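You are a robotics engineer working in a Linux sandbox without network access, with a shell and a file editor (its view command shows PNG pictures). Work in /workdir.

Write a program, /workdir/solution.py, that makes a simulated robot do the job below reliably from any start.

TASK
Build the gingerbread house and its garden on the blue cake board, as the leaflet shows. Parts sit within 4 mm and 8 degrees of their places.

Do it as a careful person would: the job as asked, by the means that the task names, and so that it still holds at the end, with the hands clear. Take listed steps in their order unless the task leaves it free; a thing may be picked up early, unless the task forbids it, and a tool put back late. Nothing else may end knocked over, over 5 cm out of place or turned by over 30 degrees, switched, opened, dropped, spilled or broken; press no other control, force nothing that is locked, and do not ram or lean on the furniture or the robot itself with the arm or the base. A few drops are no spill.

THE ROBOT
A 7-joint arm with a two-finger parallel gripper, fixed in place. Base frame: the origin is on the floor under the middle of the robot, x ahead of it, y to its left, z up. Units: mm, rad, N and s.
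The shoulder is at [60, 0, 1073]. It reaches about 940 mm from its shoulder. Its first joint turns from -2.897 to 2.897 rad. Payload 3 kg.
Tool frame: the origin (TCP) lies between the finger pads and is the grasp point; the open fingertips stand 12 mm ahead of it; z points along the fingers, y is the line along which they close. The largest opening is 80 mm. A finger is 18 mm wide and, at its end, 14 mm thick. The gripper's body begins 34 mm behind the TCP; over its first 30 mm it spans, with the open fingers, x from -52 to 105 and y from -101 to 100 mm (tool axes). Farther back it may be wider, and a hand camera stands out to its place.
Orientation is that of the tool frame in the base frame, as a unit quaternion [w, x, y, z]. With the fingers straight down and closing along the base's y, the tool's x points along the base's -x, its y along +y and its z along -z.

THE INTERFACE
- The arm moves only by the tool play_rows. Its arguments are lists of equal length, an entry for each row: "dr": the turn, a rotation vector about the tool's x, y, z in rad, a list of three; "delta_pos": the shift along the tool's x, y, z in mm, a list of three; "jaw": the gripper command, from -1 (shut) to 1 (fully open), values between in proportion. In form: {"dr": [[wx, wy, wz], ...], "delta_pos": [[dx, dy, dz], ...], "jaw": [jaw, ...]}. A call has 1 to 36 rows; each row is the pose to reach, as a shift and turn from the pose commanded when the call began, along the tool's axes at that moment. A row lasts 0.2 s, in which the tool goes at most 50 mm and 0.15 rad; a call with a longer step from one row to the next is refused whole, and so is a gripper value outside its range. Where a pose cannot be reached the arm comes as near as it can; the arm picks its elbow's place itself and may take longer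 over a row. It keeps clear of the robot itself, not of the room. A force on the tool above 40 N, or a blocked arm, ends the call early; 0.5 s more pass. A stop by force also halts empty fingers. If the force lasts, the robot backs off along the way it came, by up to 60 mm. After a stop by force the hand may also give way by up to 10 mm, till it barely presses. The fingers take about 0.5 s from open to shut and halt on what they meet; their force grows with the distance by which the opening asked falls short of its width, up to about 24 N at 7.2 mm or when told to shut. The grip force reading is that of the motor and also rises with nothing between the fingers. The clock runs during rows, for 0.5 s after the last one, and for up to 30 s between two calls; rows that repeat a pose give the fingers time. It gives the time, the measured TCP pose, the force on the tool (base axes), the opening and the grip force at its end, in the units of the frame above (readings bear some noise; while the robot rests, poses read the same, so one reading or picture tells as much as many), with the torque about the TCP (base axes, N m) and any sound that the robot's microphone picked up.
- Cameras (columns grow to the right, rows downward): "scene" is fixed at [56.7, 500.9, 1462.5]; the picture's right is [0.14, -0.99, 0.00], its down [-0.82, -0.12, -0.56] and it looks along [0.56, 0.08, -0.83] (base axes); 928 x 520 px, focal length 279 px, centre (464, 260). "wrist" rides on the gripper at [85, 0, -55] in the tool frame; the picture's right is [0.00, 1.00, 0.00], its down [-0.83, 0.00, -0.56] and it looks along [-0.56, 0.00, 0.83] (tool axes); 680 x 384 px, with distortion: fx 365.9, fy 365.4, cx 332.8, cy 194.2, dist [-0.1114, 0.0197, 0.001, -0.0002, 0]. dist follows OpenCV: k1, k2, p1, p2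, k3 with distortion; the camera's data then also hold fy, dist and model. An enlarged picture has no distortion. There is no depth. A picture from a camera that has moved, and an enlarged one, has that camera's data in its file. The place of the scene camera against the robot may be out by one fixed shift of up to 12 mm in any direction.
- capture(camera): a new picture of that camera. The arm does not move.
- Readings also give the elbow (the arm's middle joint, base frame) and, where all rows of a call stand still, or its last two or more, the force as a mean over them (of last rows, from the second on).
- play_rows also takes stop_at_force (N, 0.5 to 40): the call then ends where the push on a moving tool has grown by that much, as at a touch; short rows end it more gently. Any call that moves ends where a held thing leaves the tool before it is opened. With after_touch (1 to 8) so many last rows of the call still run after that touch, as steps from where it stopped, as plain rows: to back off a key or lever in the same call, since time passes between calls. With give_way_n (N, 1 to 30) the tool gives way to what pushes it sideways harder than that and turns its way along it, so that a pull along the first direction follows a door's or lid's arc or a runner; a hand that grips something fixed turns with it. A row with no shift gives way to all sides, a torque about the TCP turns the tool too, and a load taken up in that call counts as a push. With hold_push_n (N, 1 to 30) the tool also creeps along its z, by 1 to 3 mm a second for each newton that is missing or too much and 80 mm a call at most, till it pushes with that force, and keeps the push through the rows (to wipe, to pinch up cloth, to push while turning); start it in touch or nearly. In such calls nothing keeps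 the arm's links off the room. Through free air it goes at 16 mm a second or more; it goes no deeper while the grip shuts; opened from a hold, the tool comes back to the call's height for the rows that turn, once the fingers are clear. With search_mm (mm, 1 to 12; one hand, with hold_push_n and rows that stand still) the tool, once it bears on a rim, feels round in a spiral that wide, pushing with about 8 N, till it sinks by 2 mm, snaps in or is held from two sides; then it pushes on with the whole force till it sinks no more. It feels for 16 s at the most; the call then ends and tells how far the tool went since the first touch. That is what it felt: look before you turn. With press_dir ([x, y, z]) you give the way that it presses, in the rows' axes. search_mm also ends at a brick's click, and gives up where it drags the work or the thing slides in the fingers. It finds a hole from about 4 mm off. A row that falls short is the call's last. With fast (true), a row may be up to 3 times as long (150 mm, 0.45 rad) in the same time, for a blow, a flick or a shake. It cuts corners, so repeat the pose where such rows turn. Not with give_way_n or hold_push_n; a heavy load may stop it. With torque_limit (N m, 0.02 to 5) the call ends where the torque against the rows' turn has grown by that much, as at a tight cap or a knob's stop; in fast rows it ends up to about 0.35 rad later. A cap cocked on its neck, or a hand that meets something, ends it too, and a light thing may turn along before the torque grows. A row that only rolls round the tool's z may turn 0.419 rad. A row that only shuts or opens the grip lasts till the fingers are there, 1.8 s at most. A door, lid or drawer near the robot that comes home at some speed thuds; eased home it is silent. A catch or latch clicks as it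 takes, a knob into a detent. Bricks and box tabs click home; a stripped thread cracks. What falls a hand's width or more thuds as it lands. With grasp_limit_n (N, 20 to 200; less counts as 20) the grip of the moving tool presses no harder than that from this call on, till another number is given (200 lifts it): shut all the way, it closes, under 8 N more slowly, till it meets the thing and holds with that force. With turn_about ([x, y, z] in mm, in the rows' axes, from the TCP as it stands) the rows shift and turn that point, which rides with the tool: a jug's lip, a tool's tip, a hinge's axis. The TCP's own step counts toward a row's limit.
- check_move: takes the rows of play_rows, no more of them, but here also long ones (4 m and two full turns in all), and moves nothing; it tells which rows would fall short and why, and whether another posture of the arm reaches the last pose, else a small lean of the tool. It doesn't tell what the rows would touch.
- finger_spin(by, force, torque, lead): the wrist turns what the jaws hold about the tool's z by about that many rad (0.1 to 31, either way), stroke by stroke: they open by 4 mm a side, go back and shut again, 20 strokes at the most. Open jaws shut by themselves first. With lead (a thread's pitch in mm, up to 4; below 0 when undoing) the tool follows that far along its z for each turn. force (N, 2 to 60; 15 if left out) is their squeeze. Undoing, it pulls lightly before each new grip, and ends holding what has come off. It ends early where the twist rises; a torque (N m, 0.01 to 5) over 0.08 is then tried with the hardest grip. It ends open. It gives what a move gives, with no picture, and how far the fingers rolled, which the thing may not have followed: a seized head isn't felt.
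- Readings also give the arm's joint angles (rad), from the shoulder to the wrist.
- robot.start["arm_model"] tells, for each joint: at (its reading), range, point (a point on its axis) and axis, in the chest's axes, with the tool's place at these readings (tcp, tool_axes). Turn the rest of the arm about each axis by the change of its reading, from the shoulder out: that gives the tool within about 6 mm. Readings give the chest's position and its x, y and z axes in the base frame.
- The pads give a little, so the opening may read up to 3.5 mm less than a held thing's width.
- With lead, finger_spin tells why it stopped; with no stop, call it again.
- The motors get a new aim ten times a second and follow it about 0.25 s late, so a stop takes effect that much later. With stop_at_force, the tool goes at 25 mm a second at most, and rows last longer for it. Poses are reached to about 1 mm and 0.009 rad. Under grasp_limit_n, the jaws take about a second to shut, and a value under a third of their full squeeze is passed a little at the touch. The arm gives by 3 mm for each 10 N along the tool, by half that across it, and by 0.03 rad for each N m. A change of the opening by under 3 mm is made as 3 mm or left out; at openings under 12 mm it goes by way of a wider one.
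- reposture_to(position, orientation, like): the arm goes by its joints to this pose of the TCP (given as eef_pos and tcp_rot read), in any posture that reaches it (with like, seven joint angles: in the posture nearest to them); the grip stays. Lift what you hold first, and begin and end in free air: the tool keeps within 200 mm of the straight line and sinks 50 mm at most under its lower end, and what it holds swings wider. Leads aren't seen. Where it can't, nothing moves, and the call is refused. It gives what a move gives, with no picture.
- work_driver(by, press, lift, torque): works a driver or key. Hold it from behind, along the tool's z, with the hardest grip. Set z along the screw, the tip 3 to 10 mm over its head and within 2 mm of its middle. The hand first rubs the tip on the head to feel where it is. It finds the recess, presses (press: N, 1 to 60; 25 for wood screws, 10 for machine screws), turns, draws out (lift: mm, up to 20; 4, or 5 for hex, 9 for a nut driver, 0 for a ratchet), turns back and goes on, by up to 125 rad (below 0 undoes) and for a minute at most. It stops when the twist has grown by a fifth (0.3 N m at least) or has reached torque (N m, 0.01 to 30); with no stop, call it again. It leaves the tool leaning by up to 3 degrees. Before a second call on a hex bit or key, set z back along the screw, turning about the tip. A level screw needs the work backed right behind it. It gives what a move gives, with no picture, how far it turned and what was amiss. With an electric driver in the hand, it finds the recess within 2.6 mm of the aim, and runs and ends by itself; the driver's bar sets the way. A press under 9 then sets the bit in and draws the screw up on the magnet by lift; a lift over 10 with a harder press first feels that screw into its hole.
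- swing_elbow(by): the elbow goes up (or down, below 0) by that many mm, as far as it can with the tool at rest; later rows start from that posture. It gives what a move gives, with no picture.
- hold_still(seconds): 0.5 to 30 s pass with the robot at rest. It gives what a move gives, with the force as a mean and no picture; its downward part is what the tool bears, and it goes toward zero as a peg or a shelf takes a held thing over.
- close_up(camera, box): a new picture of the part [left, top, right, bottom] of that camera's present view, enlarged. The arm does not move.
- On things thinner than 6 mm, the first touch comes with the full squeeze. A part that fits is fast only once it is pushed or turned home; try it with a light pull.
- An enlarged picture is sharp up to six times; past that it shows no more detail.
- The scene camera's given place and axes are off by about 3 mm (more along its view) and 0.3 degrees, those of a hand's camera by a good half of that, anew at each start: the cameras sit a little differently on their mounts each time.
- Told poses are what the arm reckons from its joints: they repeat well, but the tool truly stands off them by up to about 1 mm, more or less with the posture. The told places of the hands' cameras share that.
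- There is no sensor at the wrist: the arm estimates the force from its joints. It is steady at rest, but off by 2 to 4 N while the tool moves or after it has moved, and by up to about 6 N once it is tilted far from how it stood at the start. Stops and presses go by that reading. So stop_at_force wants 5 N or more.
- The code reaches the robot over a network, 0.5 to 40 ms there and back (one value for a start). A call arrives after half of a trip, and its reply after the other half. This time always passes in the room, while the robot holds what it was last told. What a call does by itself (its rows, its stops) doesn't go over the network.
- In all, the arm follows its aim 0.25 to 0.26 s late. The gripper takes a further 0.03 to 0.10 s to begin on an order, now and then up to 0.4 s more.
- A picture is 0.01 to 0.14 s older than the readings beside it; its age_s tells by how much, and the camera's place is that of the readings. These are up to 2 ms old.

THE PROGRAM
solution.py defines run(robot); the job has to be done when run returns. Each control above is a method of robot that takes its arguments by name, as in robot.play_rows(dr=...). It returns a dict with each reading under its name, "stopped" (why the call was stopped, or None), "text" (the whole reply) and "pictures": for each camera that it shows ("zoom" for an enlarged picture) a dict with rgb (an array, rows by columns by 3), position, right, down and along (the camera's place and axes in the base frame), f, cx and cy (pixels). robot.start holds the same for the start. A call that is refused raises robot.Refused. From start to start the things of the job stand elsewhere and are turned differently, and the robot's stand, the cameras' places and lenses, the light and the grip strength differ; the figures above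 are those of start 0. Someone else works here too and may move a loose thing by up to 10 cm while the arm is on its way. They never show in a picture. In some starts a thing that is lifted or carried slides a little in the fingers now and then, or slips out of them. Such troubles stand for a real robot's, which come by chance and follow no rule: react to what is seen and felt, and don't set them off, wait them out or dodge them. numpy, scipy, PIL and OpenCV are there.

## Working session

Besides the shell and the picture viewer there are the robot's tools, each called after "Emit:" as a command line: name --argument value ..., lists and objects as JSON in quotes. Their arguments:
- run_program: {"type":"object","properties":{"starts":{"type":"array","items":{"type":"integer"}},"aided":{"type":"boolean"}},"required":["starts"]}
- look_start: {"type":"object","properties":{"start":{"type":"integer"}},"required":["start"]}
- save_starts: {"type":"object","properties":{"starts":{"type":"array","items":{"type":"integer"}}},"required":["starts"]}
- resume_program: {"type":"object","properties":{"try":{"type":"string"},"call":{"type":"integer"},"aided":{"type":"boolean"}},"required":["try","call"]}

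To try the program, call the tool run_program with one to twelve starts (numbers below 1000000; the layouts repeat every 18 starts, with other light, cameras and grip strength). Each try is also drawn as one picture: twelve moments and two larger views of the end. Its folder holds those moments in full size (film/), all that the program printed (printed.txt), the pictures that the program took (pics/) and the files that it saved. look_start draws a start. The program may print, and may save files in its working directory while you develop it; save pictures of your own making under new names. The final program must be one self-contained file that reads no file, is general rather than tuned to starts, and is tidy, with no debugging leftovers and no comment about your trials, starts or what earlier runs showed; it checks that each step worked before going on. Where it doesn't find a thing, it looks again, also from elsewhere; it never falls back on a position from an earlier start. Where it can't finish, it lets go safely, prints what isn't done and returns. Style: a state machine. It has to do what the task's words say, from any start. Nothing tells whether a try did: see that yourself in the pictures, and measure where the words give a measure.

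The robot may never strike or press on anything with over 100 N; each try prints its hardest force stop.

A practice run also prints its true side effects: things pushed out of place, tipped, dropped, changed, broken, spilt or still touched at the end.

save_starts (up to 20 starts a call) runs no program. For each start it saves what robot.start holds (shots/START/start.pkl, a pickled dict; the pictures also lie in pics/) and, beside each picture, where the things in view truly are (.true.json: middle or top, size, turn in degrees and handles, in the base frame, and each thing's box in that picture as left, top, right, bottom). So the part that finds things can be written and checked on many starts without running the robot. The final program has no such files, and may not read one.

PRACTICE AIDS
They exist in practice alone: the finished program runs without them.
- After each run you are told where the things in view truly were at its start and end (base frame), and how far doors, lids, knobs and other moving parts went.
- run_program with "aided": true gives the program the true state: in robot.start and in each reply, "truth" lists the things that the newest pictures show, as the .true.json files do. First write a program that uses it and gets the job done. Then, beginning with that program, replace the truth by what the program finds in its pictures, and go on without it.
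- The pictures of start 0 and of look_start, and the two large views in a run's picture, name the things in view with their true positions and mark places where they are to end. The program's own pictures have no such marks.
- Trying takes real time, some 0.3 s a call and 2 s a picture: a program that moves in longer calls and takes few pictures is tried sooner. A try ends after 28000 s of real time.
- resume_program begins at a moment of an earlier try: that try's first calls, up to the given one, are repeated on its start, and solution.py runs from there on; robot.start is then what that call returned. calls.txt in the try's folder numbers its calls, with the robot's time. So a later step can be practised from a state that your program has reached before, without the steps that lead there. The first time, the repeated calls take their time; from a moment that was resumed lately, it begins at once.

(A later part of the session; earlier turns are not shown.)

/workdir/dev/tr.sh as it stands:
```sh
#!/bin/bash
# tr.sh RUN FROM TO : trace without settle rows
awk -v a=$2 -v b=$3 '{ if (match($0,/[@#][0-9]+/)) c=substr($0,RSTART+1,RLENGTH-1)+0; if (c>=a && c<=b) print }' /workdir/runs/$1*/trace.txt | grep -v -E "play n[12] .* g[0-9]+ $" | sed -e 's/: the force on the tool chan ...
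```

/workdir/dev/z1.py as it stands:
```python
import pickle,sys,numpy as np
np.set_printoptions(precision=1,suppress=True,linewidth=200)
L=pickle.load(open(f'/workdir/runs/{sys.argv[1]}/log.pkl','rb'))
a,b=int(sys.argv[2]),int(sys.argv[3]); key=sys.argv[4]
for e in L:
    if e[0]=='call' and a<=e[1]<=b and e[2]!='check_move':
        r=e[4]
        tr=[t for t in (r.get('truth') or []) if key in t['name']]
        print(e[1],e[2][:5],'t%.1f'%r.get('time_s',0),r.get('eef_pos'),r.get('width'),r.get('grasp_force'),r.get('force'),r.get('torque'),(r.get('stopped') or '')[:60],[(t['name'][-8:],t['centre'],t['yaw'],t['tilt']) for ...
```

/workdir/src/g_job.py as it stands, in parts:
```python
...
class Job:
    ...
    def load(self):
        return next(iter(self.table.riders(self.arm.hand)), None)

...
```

View /workdir/m.png

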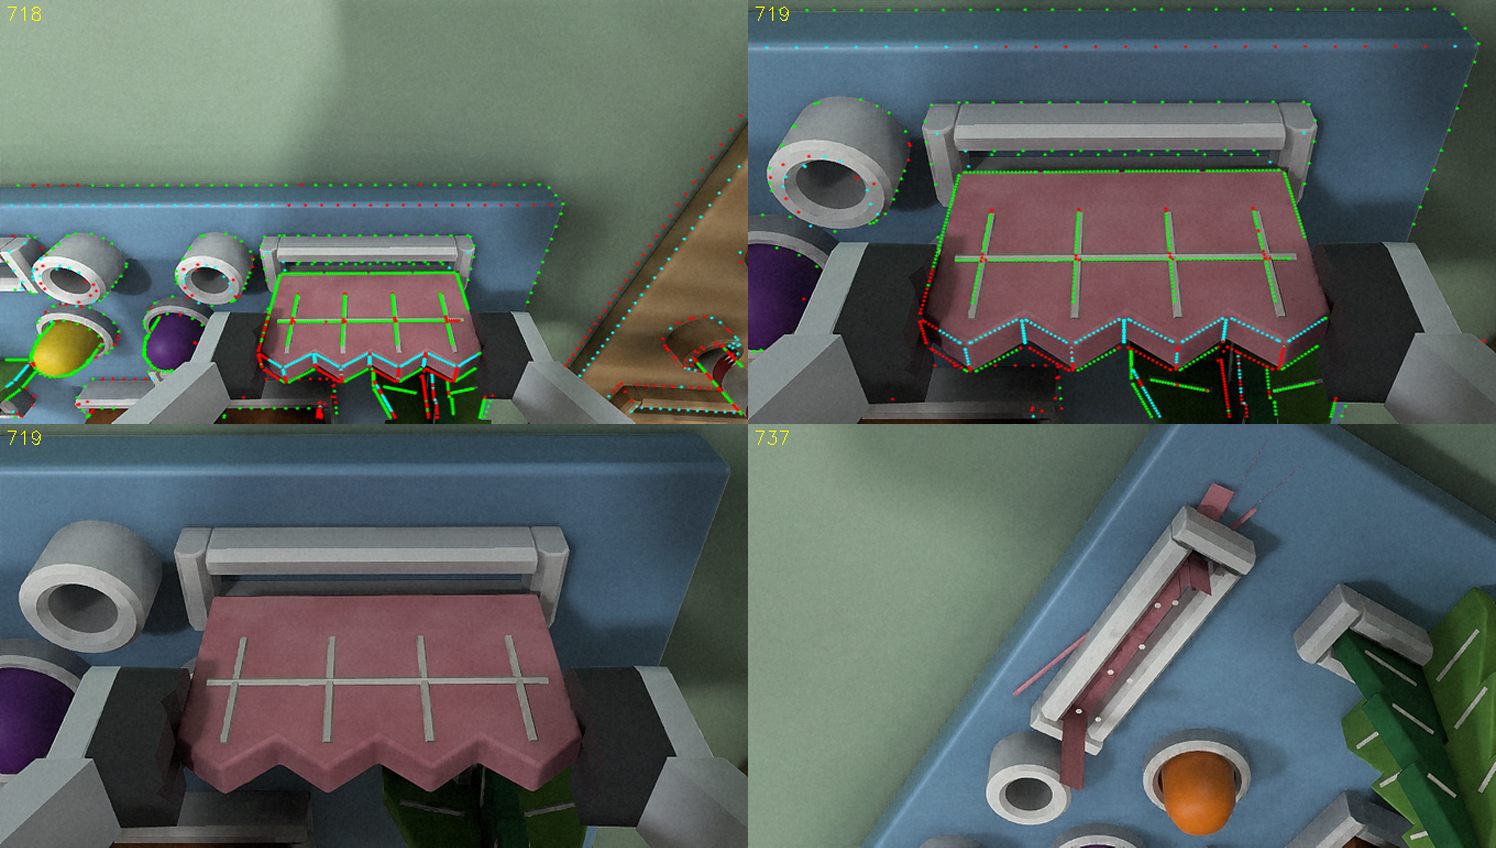

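```bash
cd /workdir; cat > dev/z2.py <<'E'
import pickle,sys,glob,numpy as np
from scipy.spatial.transform import Rotation as R
np.set_printoptions(precision=1,suppress=True,linewidth=200)
rows=[]
for d in sorted(sum([glob.glob(f'/workdir/runs/{r}_start*') for r in sys.argv[1:]],[])):
    try: L=pickle.load(open(d+'/log.pkl','rb'))
    except Exception: continue
    name=None; st=None; last=None; truth=None; prev=None
    for e in L:
        if e[0]=='say' and e[1].startswith('APPROACH'): name=e[1].split()[4]
        if e[0]=='state': st=e[1]
        if e[0]=='call':
            r=e[4]
            if e[2]=='close_up' and r.get('truth'): truth=r['truth']; tpos=last
            if e[2]=='play_rows':
                if name=='fence' and st=='insert' and e[3].get('stop_at_force')==9 and len(e[3]['jaw'])>=7 and 8<e[3]['delta_pos'][-1][2]<16 and truth:
                    p=np.array(r['eef_pos']); f=min([t for t in truth if 'fence' in t['name']],key=lambda t:np.linalg.norm(np.array(t['centre'])-p))
                    z=f['centre'][2]+p[2]-tpos[2]
                    Rm=R.from_quat(np.roll(r['tcp_rot'],-1)).as_matrix()
                    df=(np.array(r['force'])-prev['force'])@Rm
                    mv=(p-np.array(prev['eef_pos']))@Rm
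                    rows.append((d[-12:],e[1],round(z,1),prev['grasp_force'],r['grasp_force'],prev['width'],r['width'],df,mv,r.get('heard') or '',(r['stopped'] or '')[:20]))
                last=r['eef_pos']; prev=r
for r in sorted(rows,key=lambda r:r[2]): print(*r)
E
./py z2.py 038 039 042 043 044 047 | head -150
```

```text
039_start143 1715 743.9 1.7 2.1 59.8 59.8 [0.4 0.7 0. ] [ 2.2  0.3 12.1]  
039_start143 1655 747.9 2.0 2.3 59.8 59.8 [ 1.  -0.6 -1.8] [-0.8 -0.4 12.5]  
039_start142 1631 757.9 1.6 1.9 60.0 60.0 [ 0.5 -0.2 -1.3] [-9.   0.8  8.2]  
039_start143 1768 757.9 2.3 2.3 59.8 59.8 [-0.5  0.4 -0.4] [ 8.5 -0.4 10. ]  
043_start223 698 770.2 1.9 1.6 59.8 59.8 [-1.3  0.9 -1.2] [ 0.1  0.5 13.5]  
044_start208 740 770.4 2.1 2.6 59.9 59.9 [-1.1  1.8  0.5] [-0.  -0.4 13.8]  
044_start229 714 770.4 1.2 1.1 60.1 60.1 [ 1.2 -0.4  0.4] [ 0.   0.3 13.2]  
042_start208 730 770.5 2.1 2.3 59.9 59.9 [ 0.5 -1.2  0. ] [-0.  -0.2 12.6]  
039_start143 1818 770.6 2.4 2.3 59.8 59.8 [ 0.   0.1 -1.9] [-0.2  0.1 13.1]  
042_start220 1099 770.6 2.1 1.7 59.9 60.1 [-0.   0.6 -1. ] [-0.2  0.  13.3]  
043_start221 670 770.6 2.3 2.1 59.8 59.8 [-0.6  0.8 -1.3] [-0.6 -0.1 13.3]  
044_start138 660 770.6 2.1 2.0 60.0 60.0 [ 1.1 -0.9 -0.7] [ 0.  -0.1 13.5]  
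044_start138 718 770.6 2.2 1.6 60.0 60.0 [-0.5 -0.5  0.1] [ 0.3  0.4 13.8]  
043_start222 723 770.7 2.1 1.3 60.0 60.0 [-0.7 -2.2 -1.2] [-0.2 -0.2 12.3]  
044_start208 817 770.7 1.5 2.0 59.9 59.9 [-0.4 -0.1 -1.2] [ 0.1 -0.3 13.2]  
043_start216 756 770.8 1.8 2.1 60.0 60.0 [ 1.3  0.1 -1.3] [ 0.4  0.1 12.4]  
044_start220 922 770.8 2.1 2.0 59.9 60.1 [-0.8  1.3 -0.8] [-0.7  0.3 11.8]  
044_start233 719 770.8 1.5 1.1 60.0 60.0 [ 0.3  0.9 -2.2] [-0.4 -0.3 13.3]  
038_start132 731 770.9 1.7 1.4 59.8 59.8 [ 0.8 -1.3 -1.3] [ 0.5  0.2 11.8]  
043_start218 791 770.9 1.7 1.5 59.9 59.9 [-0.6  1.   0.1] [ 0.  -0.  13.2]  
043_start218 840 770.9 1.6 1.5 59.9 59.9 [ 0.   0.1 -1. ] [-0.  -0.2 14.2]  
043_start220 1134 770.9 1.9 1.9 59.9 60.1 [ 0.2 -0.2  0.6] [-0.1  0.  12.6]  
047_start235 737 770.9 3.1 3.4 59.9 59.9 [ 0.9 -2.6 -1.2] [-0.1  0.  13.4]  
038_start139 664 771.0 1.6 2.1 60.0 60.0 [-2.3 -0.1 -0.8] [-0.2 -0.3 13.2]  
044_start229 645 771.0 1.6 1.9 60.1 60.1 [ 0.9  1.5 -0.1] [-0.1  0.3 13.4]  
047_start242 735 771.0 2.2 2.1 60.0 60.0 [-0.1 -0.2 -0.3] [-0.2 -0.1 11.8]  
047_start243 749 771.0 2.1 1.8 59.9 59.9 [ 0.6 -0.3 -1.8] [-0.2  0.5 12.6]  
047_start238 659 771.1 2.5 2.9 60.0 60.0 [-1.8  0.3 -0.3] [ 0.5  0.3 12.6]  
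038_start133 701 771.2 2.6 2.3 60.0 60.0 [ 1.2  1.2 -1.8] [-0.7  0.1 13.4]  
038_start135 655 771.2 0.9 1.6 60.1 60.1 [ 1.6 -0.9 -1.1] [ 0.2  0.1 12.9]  
039_start142 1688 771.2 1.9 2.3 60.0 60.0 [ 1.4  0.6 -1.4] [-0.2 -0.1 12.8]  
044_start231 670 771.2 2.0 2.0 60.1 60.1 [-0.6  1.3 -0.9] [-0.4 -0.7 12.4]  
047_start239 720 771.2 1.5 0.0 60.0 59.4 [ 1.1  0.4 -0.3] [-0.   0.3 11.8] crash 
047_start243 697 771.2 2.2 1.9 59.9 59.9 [ 1.  -0.6  0.9] [ 0.   0.1 13.4]  
038_start132 779 771.3 1.1 1.3 60.0 60.0 [ 0.8 -0.  -0.4] [ 0.2 -0.5 12.5]  
038_start137 738 771.3 1.9 1.2 60.1 60.1 [ 1.7 -0.8 -0.4] [ 0.1 -0.6 12.2]  
038_start140 699 771.3 2.0 2.2 60.0 60.0 [-0.7 -0.6 -1.6] [-0.2  0.  12.1]  
042_start215 729 771.3 2.1 1.3 60.0 60.0 [-1.   0.4  0.7] [ 0.6  0.4 12.7]  
044_start226 705 771.3 1.0 1.5 60.1 60.1 [ 0.3  0.8 -0.3] [-0.4 -0.3 12. ]  
038_start131 662 771.4 2.6 2.8 60.1 60.1 [0.4 1.6 2.6] [-0.3 -0.7 12.4]  
038_start131 724 771.4 1.5 1.5 60.1 60.1 [-0.4  2.1  0. ] [-0.1  0.1 12.2]  
038_start139 713 771.4 3.3 2.5 60.0 60.0 [ 0.4 -2.6  0.8] [-0.4  0.5 11.7]  
042_start208 784 771.4 3.1 2.9 59.9 59.9 [ 1.4 -0.  -1.8] [ 0.   0.3 12.5]  
042_start213 658 771.4 1.4 1.2 60.1 60.1 [ 0.4  1.6 -1.8] [-0.2 -0.4 13.5]  
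042_start214 794 771.4 2.2 1.8 60.0 60.0 [-0.3 -0.1 -0.8] [-0.3 -0.9 12.7]  
043_start201 673 771.4 1.3 1.7 60.1 60.1 [-1.5  2.1 -1.4] [ 0.5 -0.2 12.5]  
043_start224 662 771.4 1.5 2.0 60.0 60.0 [ 1.3 -1.1  1.2] [ 0.7  0.  12.7]  
038_start137 668 771.5 2.8 3.0 59.8 59.8 [ 1.2 -0.6  0.1] [-0.1 -0.3 12.7]  
038_start138 670 771.5 1.2 2.0 60.0 60.0 [ 1.   0.1 -2.6] [ 0.3  0.1 12.3]  
038_start141 672 771.5 0.7 0.7 60.0 60.0 [-0.  -0.9  1.2] [ 0.2 -0.2 13.3]  
039_start144 1742 771.5 2.0 1.5 60.1 60.1 [-2.6  1.8 -1.1] [-0.2  0.1 12.6]  
042_start201 672 771.5 3.1 3.0 59.8 60.1 [ 0.6  1.4 -0.3] [ 0.  -0.4 13.5]  
042_start201 729 771.5 1.2 1.2 60.1 60.1 [ 0.4  1.1 -0.2] [-0.4  0.7 11.9]  
042_start213 706 771.5 1.3 1.0 60.1 60.1 [-1.1  0.8 -1.1] [-0.3 -0.2 12.7]  
044_start230 660 771.5 3.3 3.6 59.8 59.8 [ 1.7  1.  -0.1] [-0.1 -0.4 13. ]  
044_start233 661 771.5 1.5 1.2 60.0 60.0 [ 0.2  0.4 -0.5] [-0.7 -0.2 12.4]  
047_start250 696 771.5 2.1 2.3 59.8 59.8 [ 1.6  0.5 -0.1] [-0.3  0.4 13.2]  
042_start219 717 771.6 1.4 2.1 60.0 60.0 [-1.  -0.4 -0.7] [ 0.1  0.1 12.7]  
044_start220 837 771.6 2.7 2.7 59.9 59.9 [-0.5 -1.4 -1.3] [ 0.  -0.1 12.3]  
038_start134 750 771.7 2.0 1.9 60.0 60.0 [-0.9 -0.1 -0.3] [-0.  -0.2 12.2]  
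038_start141 764 771.7 1.5 1.1 60.0 60.0 [-1.4 -0.3 -0.3] [ 0.2 -0.4 11.3]  
039_start147 2135 771.7 1.7 1.3 60.0 60.0 [ 0.2 -1.2 -0.7] [-0.7  0.6 13.3]  
042_start212 761 771.7 1.6 1.8 60.1 60.1 [ 1.8 -1.1 -1.9] [ 0.1 -0.5 12. ]  
043_start213 721 771.7 1.7 1.7 60.1 60.1 [-0.9  1.3 -1. ] [ 0.  -0.3 13.4]  
043_start215 684 771.7 1.4 1.9 60.0 60.0 [-2.6  1.1 -1.2] [ 0.8 -0.1 13.3]  
043_start219 729 771.7 2.6 3.2 59.9 59.9 [-0.8 -0.4 -0.3] [-0.3  0.3 13.3]  
044_start227 699 771.7 2.6 2.7 59.9 59.9 [ 1.5  0.  -0.4] [-0.4 -0.5 12.2]  
044_start228 670 771.7 1.6 1.5 60.1 60.1 [0.2 0.3 0.1] [ 0.4 -0.4 12.2]  
044_start230 726 771.7 3.0 2.8 59.8 59.8 [ 0.8 -0.5 -0. ] [ 0.3 -0.6 12.3]  
038_start136 786 771.8 2.5 2.1 59.8 59.8 [-0.4 -0.5 -0.7] [-0.1 -0.7 12.3]  
042_start202 700 771.8 2.7 3.0 59.9 60.1 [-0.1 -0.4  0.3] [-0.6  0.2 12.2]  
042_start216 715 771.8 1.3 1.9 60.0 60.0 [ 1.  -0.1  0.4] [-0.1 -0.3 12.4]  
042_start218 903 771.8 2.0 2.2 59.9 59.9 [ 0.   0.6 -0.7] [-0.1  0.1 12.2]  
042_start219 667 771.8 2.4 2.2 59.9 59.9 [-1.3 -0.2 -0.7] [-0.2 -0.6 12.4]  
042_start220 1152 771.8 2.3 3.1 59.9 59.9 [ 0.8  0.6 -0.2] [ 0.5  0.  11.1]  
043_start216 708 771.8 2.7 3.0 60.0 60.0 [-0.1 -2.3 -0.4] [-0.1 -0.1 11.7]  
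047_start237 647 771.8 1.2 1.0 60.1 60.1 [ 0.1 -1.2 -1. ] [ 0.2 -0.  12.2]  
047_start241 720 771.8 1.6 1.7 60.1 60.1 [-0.3  0.7 -0.8] [-0.4 -0.6 11.7]  
047_start242 673 771.8 1.9 1.6 60.0 60.0 [ 1.3 -0.1  0.9] [-0.   0.7 12.2]  
043_start213 789 771.9 1.4 1.3 60.1 60.1 [0.  1.9 0.9] [-0.1  0.3 11.7]  
044_start228 776 771.9 1.5 1.7 60.1 60.1 [1.1 0.2 1.1] [ 0.2 -0.2 13. ]  
047_start237 701 771.9 1.6 0.8 60.1 60.1 [-0.5  0.6 -0.9] [ 0.2  0.1 12.1]  
038_start133 766 772.0 3.1 2.7 60.0 60.0 [-1.1 -0.4 -1.2] [-0.2 -0.4 13.2]  
038_start134 702 772.0 0.8 1.4 60.0 60.0 [-0.   0.3 -1.4] [-0.1 -0.  12.6]  
038_start135 707 772.0 1.4 1.4 60.1 60.1 [-3.1 -0.8 -0.2] [-0.3  0.1 12.5]  
042_start212 695 772.0 2.4 2.5 59.8 59.8 [-0.8 -0.4 -0.7] [ 0.2 -0.3 11.9]  
043_start219 665 772.0 1.0 1.0 60.0 60.0 [1.1 0.1 0.6] [-0.5 -0.  11.1]  
043_start220 1086 772.0 2.4 2.6 59.9 59.9 [-0.9  1.8 -0.5] [-0.3 -0.3 11.6]  
047_start238 717 772.0 2.6 2.4 60.0 60.0 [ 0.1  1.  -1.4] [-0.3  0.1 12. ]  
047_start240 709 772.0 2.3 2.4 59.9 59.9 [ 0.2  0.8 -0.2] [-0.8 -0.6 11.5]  
047_start250 744 772.0 2.6 2.0 59.8 59.8 [ 0.1  0.8 -1.5] [-0.3  0.1 13. ]  
039_start146 1396 772.1 1.7 1.5 60.2 60.2 [ 1.8 -1.  -2.6] [-0.1 -1.  12.3]  
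042_start217 709 772.1 1.2 1.7 60.0 60.0 [ 0.2  0.6 -1.6] [-0.8  0.4 13.1]  
043_start222 675 772.1 2.3 2.6 59.8 59.8 [ 3.5  1.3 -1.1] [-0.5 -0.3 11.7]  
043_start225 707 772.1 1.6 2.0 60.0 60.0 [-0.4 -1.1 -0.5] [ 0.2  0.2 13.1]  
044_start227 748 772.1 1.9 1.2 59.9 59.9 [ 0.5  0.5 -0.6] [ 0.6 -0.6 13. ]  
047_start235 671 772.1 2.3 2.2 59.9 59.9 [-0.3  0.5 -2.4] [-0.6  0.3 12.3]  
047_start239 821 772.1 1.8 2.0 60.0 60.0 [-0.4  0.1 -0.3] [ 0.2 -0.3 11.9]  
047_start241 665 772.1 0.8 1.6 60.1 60.1 [ 0.5 -0.8 -1.1] [-0.2 -0.2 12.1]  
047_start244 764 772.1 2.0 2.2 60.0 60.0 [-0.5 -0.1 -2. ] [-0.   0.  13.2]  
038_start130 691 772.2 1.1 1.7 60.0 60.0 [-0.2 -0.5  0. ] [-0.4  0.7 12.7]  
038_start138 725 772.2 1.3 1.8 59.8 59.8 [-0.  -0.4  0. ] [-0.1 -0.3 12.3]  
043_start201 757 772.2 1.9 2.0 60.1 60.1 [ 0.5  0.1 -1.9] [ 0.6 -0.5 11.9]  
043_start221 719 772.2 2.0 1.7 59.8 59.8 [-2.4 -0.2  0.8] [-0.   0.3 12. ]  
043_start223 746 772.2 1.1 1.1 60.0 60.0 [-0.7 -1.3  0.5] [ 0.  -0.4 11.7]  
039_start144 1635 772.3 1.4 1.6 60.1 60.1 [0.2 2.1 0.7] [-0.6 -0.2 11.7]  
042_start215 679 772.3 1.8 1.8 60.0 60.0 [ 2.7  0.2 -1.2] [ 0.6 -0.2 11.8]  
042_start216 647 772.3 2.3 2.5 60.0 60.0 [ 0.1  1.  -0.2] [ 0.2 -0.3 11.2]  
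043_start225 658 772.3 2.3 1.8 59.8 59.8 [-0.4 -2.   0.2] [ 0.3 -0.6 12.7]  
038_start140 775 772.4 1.4 1.8 60.0 60.0 [ 0.7 -0.8 -2. ] [-0.1 -0.4 12.9]  
039_start146 1291 772.4 1.7 1.9 60.2 60.2 [ 0.7 -1.  -0.1] [-0.1  0.2 12. ]  
042_start218 845 772.4 2.2 2.3 59.9 59.9 [ 0.1 -0.9 -1. ] [ 0.4 -0.1 11.6]  
038_start130 743 772.5 1.5 1.9 60.0 60.0 [-0.   0.4 -1.4] [ 0.2  0.4 11.1]  
047_start236 719 772.5 2.8 3.5 59.8 59.8 [-0.7 -1.  -0.9] [-0.9 -0.5 11.8]  
047_start236 813 772.5 1.6 1.9 59.8 59.8 [-0.4 -2.  -0.8] [ 0.4 -0.5 12.7]  
039_start142 1584 772.6 1.8 2.7 60.0 60.0 [ 0.1 -0.1 -0.9] [-0.2  0.3 12.4]  
043_start215 747 772.6 2.7 2.0 60.0 60.0 [ 2.5  0.1 -0.4] [-0.6 -0.1 12. ]  
044_start231 768 772.6 2.2 2.2 60.1 60.1 [ 0.7 -0.5 -0.8] [-0.3  0.6 11.4]  
047_start240 759 772.6 2.4 2.3 59.9 59.9 [ 0.8 -0.3 -0.2] [ 0.3  0.1 11.3]  
047_start244 706 772.6 2.1 2.0 60.0 60.0 [-0.8  0.4 -0.8] [ 0.3 -0.4 12.7]  
038_start136 701 772.7 1.9 2.0 60.1 60.1 [-0.3 -1.2 -0.9] [-0.4 -0.2 11.3]  
042_start202 649 772.7 1.6 2.0 59.9 59.9 [-0.   1.8 -0.5] [-0.2  0.6 12.1]  
042_start217 776 772.7 1.4 1.5 60.0 60.0 [ 1.6 -0.5  1.7] [-0.   0.3 12.7]  
038_start140 689 772.9 2.1 2.5 60.0 60.0 [ 0.1  3.2 -3.8] [-0.7  0.1 11.8]  
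043_start224 727 772.9 1.2 1.6 60.0 60.0 [-2.1  0.  -0.2] [-0.1  0.3 12.1]  
039_start145 2608 773.1 1.0 0.7 60.2 60.2 [ 0.4 -1.2 -0. ] [ 0.4 -0.6 12.3]  
044_start226 760 773.2 2.5 4.5 60.1 60.9 [-0.8  5.  -4.3] [0.1 1.3 9.6]  
042_start214 706 773.9 2.2 4.4 60.0 60.9 [-0.1 -3.  -1.4] [ 0.2 -1.3 10.1]  
```

```bash
cd /workdir; dev/tr.sh 044_start226 748 770 | grep -v short| cut -c1-200; echo; dev/tr.sh 042_start214 694 716 | grep -v short | cut -c1-200; ./py z1.py 044_start226 748 764 fence | cut -c1-200;  ./py z1.py 042_start214 694 710 fence | cut -c1-200
```

```text
   #748 play n3 d[0,0,0] f[1.5,0.1,1.4] w60.1 g2 
LIFT @748 t1169 real2746 
   #749 play n6 d[0,0,-16.0] f[1.0,-1.1,-0.9] w60.1 g2 
   #750 play n5 d[0.2,0.1,-25.0] f[0.6,-2.1,-1.3] w60.1 g2 
CARRY @750 t1172 real2754 
   #752 play n16 d[137.3,252.7,-146.0] f[1.0,-0.9,0] w60.1 g2 
   #753 play n15 d[235.4,67.1,149.5] f[0.7,-1.1,0] w60.1 g2 
  held fence [754,755] as 0.57 best 0.93 MOVED [-0.6 0.3 -1.1|0 -0.8 0]  err[0.4,-0.5,1.7] -0 t1
  fit board [754] 0.78 [-0.7 -0.1 0.9|0 0 0] err[0.1,-0.3,1.6] -0 t0
INSERT @755 t1180 real2779 
   #756 play n6 d[0,0,20.8] f[0.4,-1.5,1.1] w60.1 g3 
  held fence [757,758] as 0.90 best 0.91   err[0.6,-0.1,2.0] -0 t1
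  fit board [757] 0.77 [0.2 0 0.6|0 0 0.1] err[0.2,-0.2,1.3] -0 t0
   #760 play n8 d[-0.2,0,11.7] f[-3.9,-3.9,5.8] w60.9 g4 
  held fence [761,762] as 0.49 best 0.69 MOVED [0 -0.2 -2.0|0.2 1.9 -0.1]  err[0.1,-0.2,1.1] -0 t4
  fit board [761] 0.77 [0 0 0.6|0 0 0] err[0.2,-0.2,1.3] -0 t0
RELEASE @762 t1190 real2811 fence off [0.8 1.1 5.0|1.7 -0.1 0]
   #763 play n3 d[0,0,0] f[0,-1.1,1.8] w73.7 g0 
   #764 play n8 d[0.4,0.2,-31.8] f[1.2,-1.5,-1.1] w73.7 g0 
CHECK @764 t1195 real2827 fence off [0 0 0|0 0 0]
   #766 play n9 d[42.4,15.1,-89.2] f[0,-0.9,-0.9] w73.7 g0 
   #770 play n16 d[-40.4,16.7,0] f[1.5,-2.9,0.7] w73.7 g0 

   #694 play n3 d[0,0,0] f[-1.0,-0.3,-0.1] w62.4 g0 
   #695 play n3 d[0,0,0] f[-1.0,-0.4,-0.1] w60.0 g2 
LIFT @695 t1092 real2315 
   #696 play n6 d[0,0.1,-16.0] f[0.2,0.8,-1.8] w60.0 g2 
   #697 play n5 d[0,0.1,-25.0] f[0.1,1.2,-2.0] w60.0 g2 
CARRY @697 t1096 real2322 
   #699 play n21 d[51.4,167.1,-56.8] f[-1.2,1.5,-0.8] w60.0 g2 
   #700 play n21 d[165.6,-54.6,60.1] f[-0.5,-0.1,-0.2] w60.0 g2 
  held fence [701,702] as 0.90 best 0.90   err[-0.6,-0.9,1.5] -0 t0
  fit board [701] 0.88 [0.2 0.2 0.6|0 0 0.1] err[-0.6,0.3,1.2] -0 t0
INSERT @702 t1105 real2350 
   #703 play n6 d[0.1,-0.1,20.9] f[0,1.0,0.7] w60.0 g2 
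  held fence [704,705] as 0.87 best 0.89   err[-0.6,-1.2,0.9] -0 t0
  fit board [704] 0.85 [0.2 0 0.6|0 0 0] err[-0.5,0.1,1.3] -1 t0
   #706 play n8 d[0.1,0,11.8] f[2.1,-1.1,2.1] w60.9 g4 
  held fence [707,708] as 0.45 best 0.68 MOVED [-0.4 0.3 -1.9|-0.2 0.7 0.1]  err[0.2,-0.8,0.7] 0 t4
  fit board [707] 0.84 [0.2 0.2 0.9|0 0 0] err[-0.2,0.1,1.6] -1 t0
RELEASE @708 t1113 real2379 fence off [-0.4 0.2 4.3|0.4 -0.4 -0.1]
   #709 play n3 d[0,0,0] f[-0.6,1.6,-0.7] w74.1 g0 
   #710 play n8 d[-0.2,0.1,-31.8] f[0.2,0.3,-1.8] w74.1 g0 
CHECK @710 t1119 real2393 fence off [0 0 0|0 0 0]
   #712 play n9 d[43.3,-0.6,-89.8] f[-0.4,1.0,-0.7] w74.1 g0 
   #716 play n18 d[-45.1,-8.9,-0.1] f[-1.0,0.6,-0.5] w74.1 g0 
748 play_ t1168.8 [206.0, 648.8, 780.5] 60.1 1.7 [1.5, 0.1, 1.4] [-0.12, -0.03, 0.11]  
749 play_ t1170.5 [205.9, 649.0, 796.5] 60.1 1.7 [1.0, -1.1, -0.9] [0.01, -0.05, -0.07]  
750 play_ t1172.0 [205.8, 648.8, 821.7] 60.1 2.1 [0.6, -2.1, -1.3] [0.19, -0.04, -0.05]  
752 play_ t1176.1 [466.7, 528.9, 968.0] 60.1 1.7 [1.0, -0.9, 0.0] [-0.08, -0.01, -0.03]  
753 play_ t1179.6 [689.1, 426.1, 818.0] 60.1 1.6 [0.7, -1.1, 0.0] [-0.03, -0.01, 0.17]  
754 close t0.0 None None None None None  [('ce wafer', [688.0, 427.0, 805.0], -138.0, 1), ('ce wafer', [572.0, 321.0, 771.0], -138.0, 0)]
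755 close t0.0 None None None None None  [('ce wafer', [688.0, 427.0, 805.0], -138.0, 1), ('ce wafer', [572.0, 321.0, 771.0], -138.0, 0)]
756 play_ t1183.9 [689.3, 425.5, 797.3] 60.1 2.7 [0.4, -1.5, 1.1] [-0.06, 0.05, 0.16]  
757 close t0.0 None None None None None  [('ce wafer', [688.0, 426.0, 784.0], -138.0, 1), ('ce wafer', [572.0, 321.0, 771.0], -138.0, 0)]
758 close t0.0 None None None None None  [('ce wafer', [688.0, 426.0, 784.0], -138.0, 1), ('ce wafer', [572.0, 321.0, 771.0], -138.0, 0)]
759 play_ t1187.5 [689.3, 425.7, 796.1] 60.1 2.5 [0.4, -1.2, 1.5] [-0.01, 0.03, 0.05]  
760 play_ t1189.7 [688.4, 424.6, 786.5] 60.9 4.5 [-3.9, -3.9, 5.8] [0.03, -0.09, 0.09]  
761 close t0.0 None None None None None  [('ce wafer', [688.0, 425.0, 776.0], -138.0, 4), ('ce wafer', [572.0, 321.0, 771.0], -138.0, 0)]
762 close t0.0 None None None None None  [('ce wafer', [688.0, 425.0, 776.0], -138.0, 4), ('ce wafer', [572.0, 321.0, 771.0], -138.0, 0)]
763 play_ t1193.0 [688.3, 424.5, 786.3] 73.7 0.1 [0.0, -1.1, 1.8] [0.03, -0.09, 0.09]  
764 play_ t1195.2 [688.8, 425.2, 816.8] 73.7 0.1 [1.2, -1.5, -1.1] [-0.02, 0.08, 0.1]  
694 play_ t1091.4 [64.4, 611.7, 780.4] 62.4 0.1 [-1.0, -0.3, -0.1] [0.07, -0.1, 0.06]  
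695 play_ t1092.5 [64.4, 611.7, 780.4] 60.0 2.2 [-1.0, -0.4, -0.1] [0.06, -0.09, 0.06]  
696 play_ t1094.2 [64.1, 611.5, 796.9] 60.0 2.0 [0.2, 0.8, -1.8] [-0.11, 0.05, -0.1]  
697 play_ t1095.8 [64.4, 611.3, 821.5] 60.0 1.7 [0.1, 1.2, -2.0] [-0.32, -0.16, -0.01]  
699 play_ t1100.6 [220.2, 532.8, 878.9] 60.0 1.9 [-1.2, 1.5, -0.8] [-0.28, -0.18, 0.06]  
700 play_ t1105.4 [376.2, 454.8, 818.6] 60.0 1.9 [-0.5, -0.1, -0.2] [-0.24, -0.25, 0.07]  
701 close t0.0 None None None None None  [('ce wafer', [377.0, 456.0, 805.0], 134.0, 0), ('ce wafer', [128.0, 549.0, 767.0], -44.0, 0)]
702 close t0.0 None None None None None  [('ce wafer', [377.0, 456.0, 805.0], 134.0, 0), ('ce wafer', [128.0, 549.0, 767.0], -44.0, 0)]
703 play_ t1109.3 [376.2, 454.5, 797.0] 60.0 2.2 [0.0, 1.0, 0.7] [-0.28, -0.01, 0.18]  
704 close t0.0 None None None None None  [('ce wafer', [377.0, 456.0, 784.0], 134.0, 0), ('ce wafer', [128.0, 549.0, 767.0], -44.0, 0)]
705 close t0.0 None None None None None  [('ce wafer', [377.0, 456.0, 784.0], 134.0, 0), ('ce wafer', [128.0, 549.0, 767.0], -44.0, 0)]
706 play_ t1113.3 [377.0, 453.5, 786.9] 60.9 4.4 [2.1, -1.1, 2.1] [-0.28, -0.11, 0.06]  
707 close t0.0 None None None None None  [('ce wafer', [377.0, 455.0, 776.0], 133.0, 4), ('ce wafer', [128.0, 549.0, 767.0], -44.0, 0)]
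708 close t0.0 None None None None None  [('ce wafer', [377.0, 455.0, 776.0], 133.0, 4), ('ce wafer', [128.0, 549.0, 767.0], -44.0, 0)]
709 play_ t1117.2 [376.6, 453.6, 786.5] 74.1 0.0 [-0.6, 1.6, -0.7] [-0.25, -0.04, 0.04]  
710 play_ t1119.4 [376.1, 454.1, 817.3] 74.1 0.0 [0.2, 0.3, -1.8] [-0.21, -0.05, 0.04]  
```

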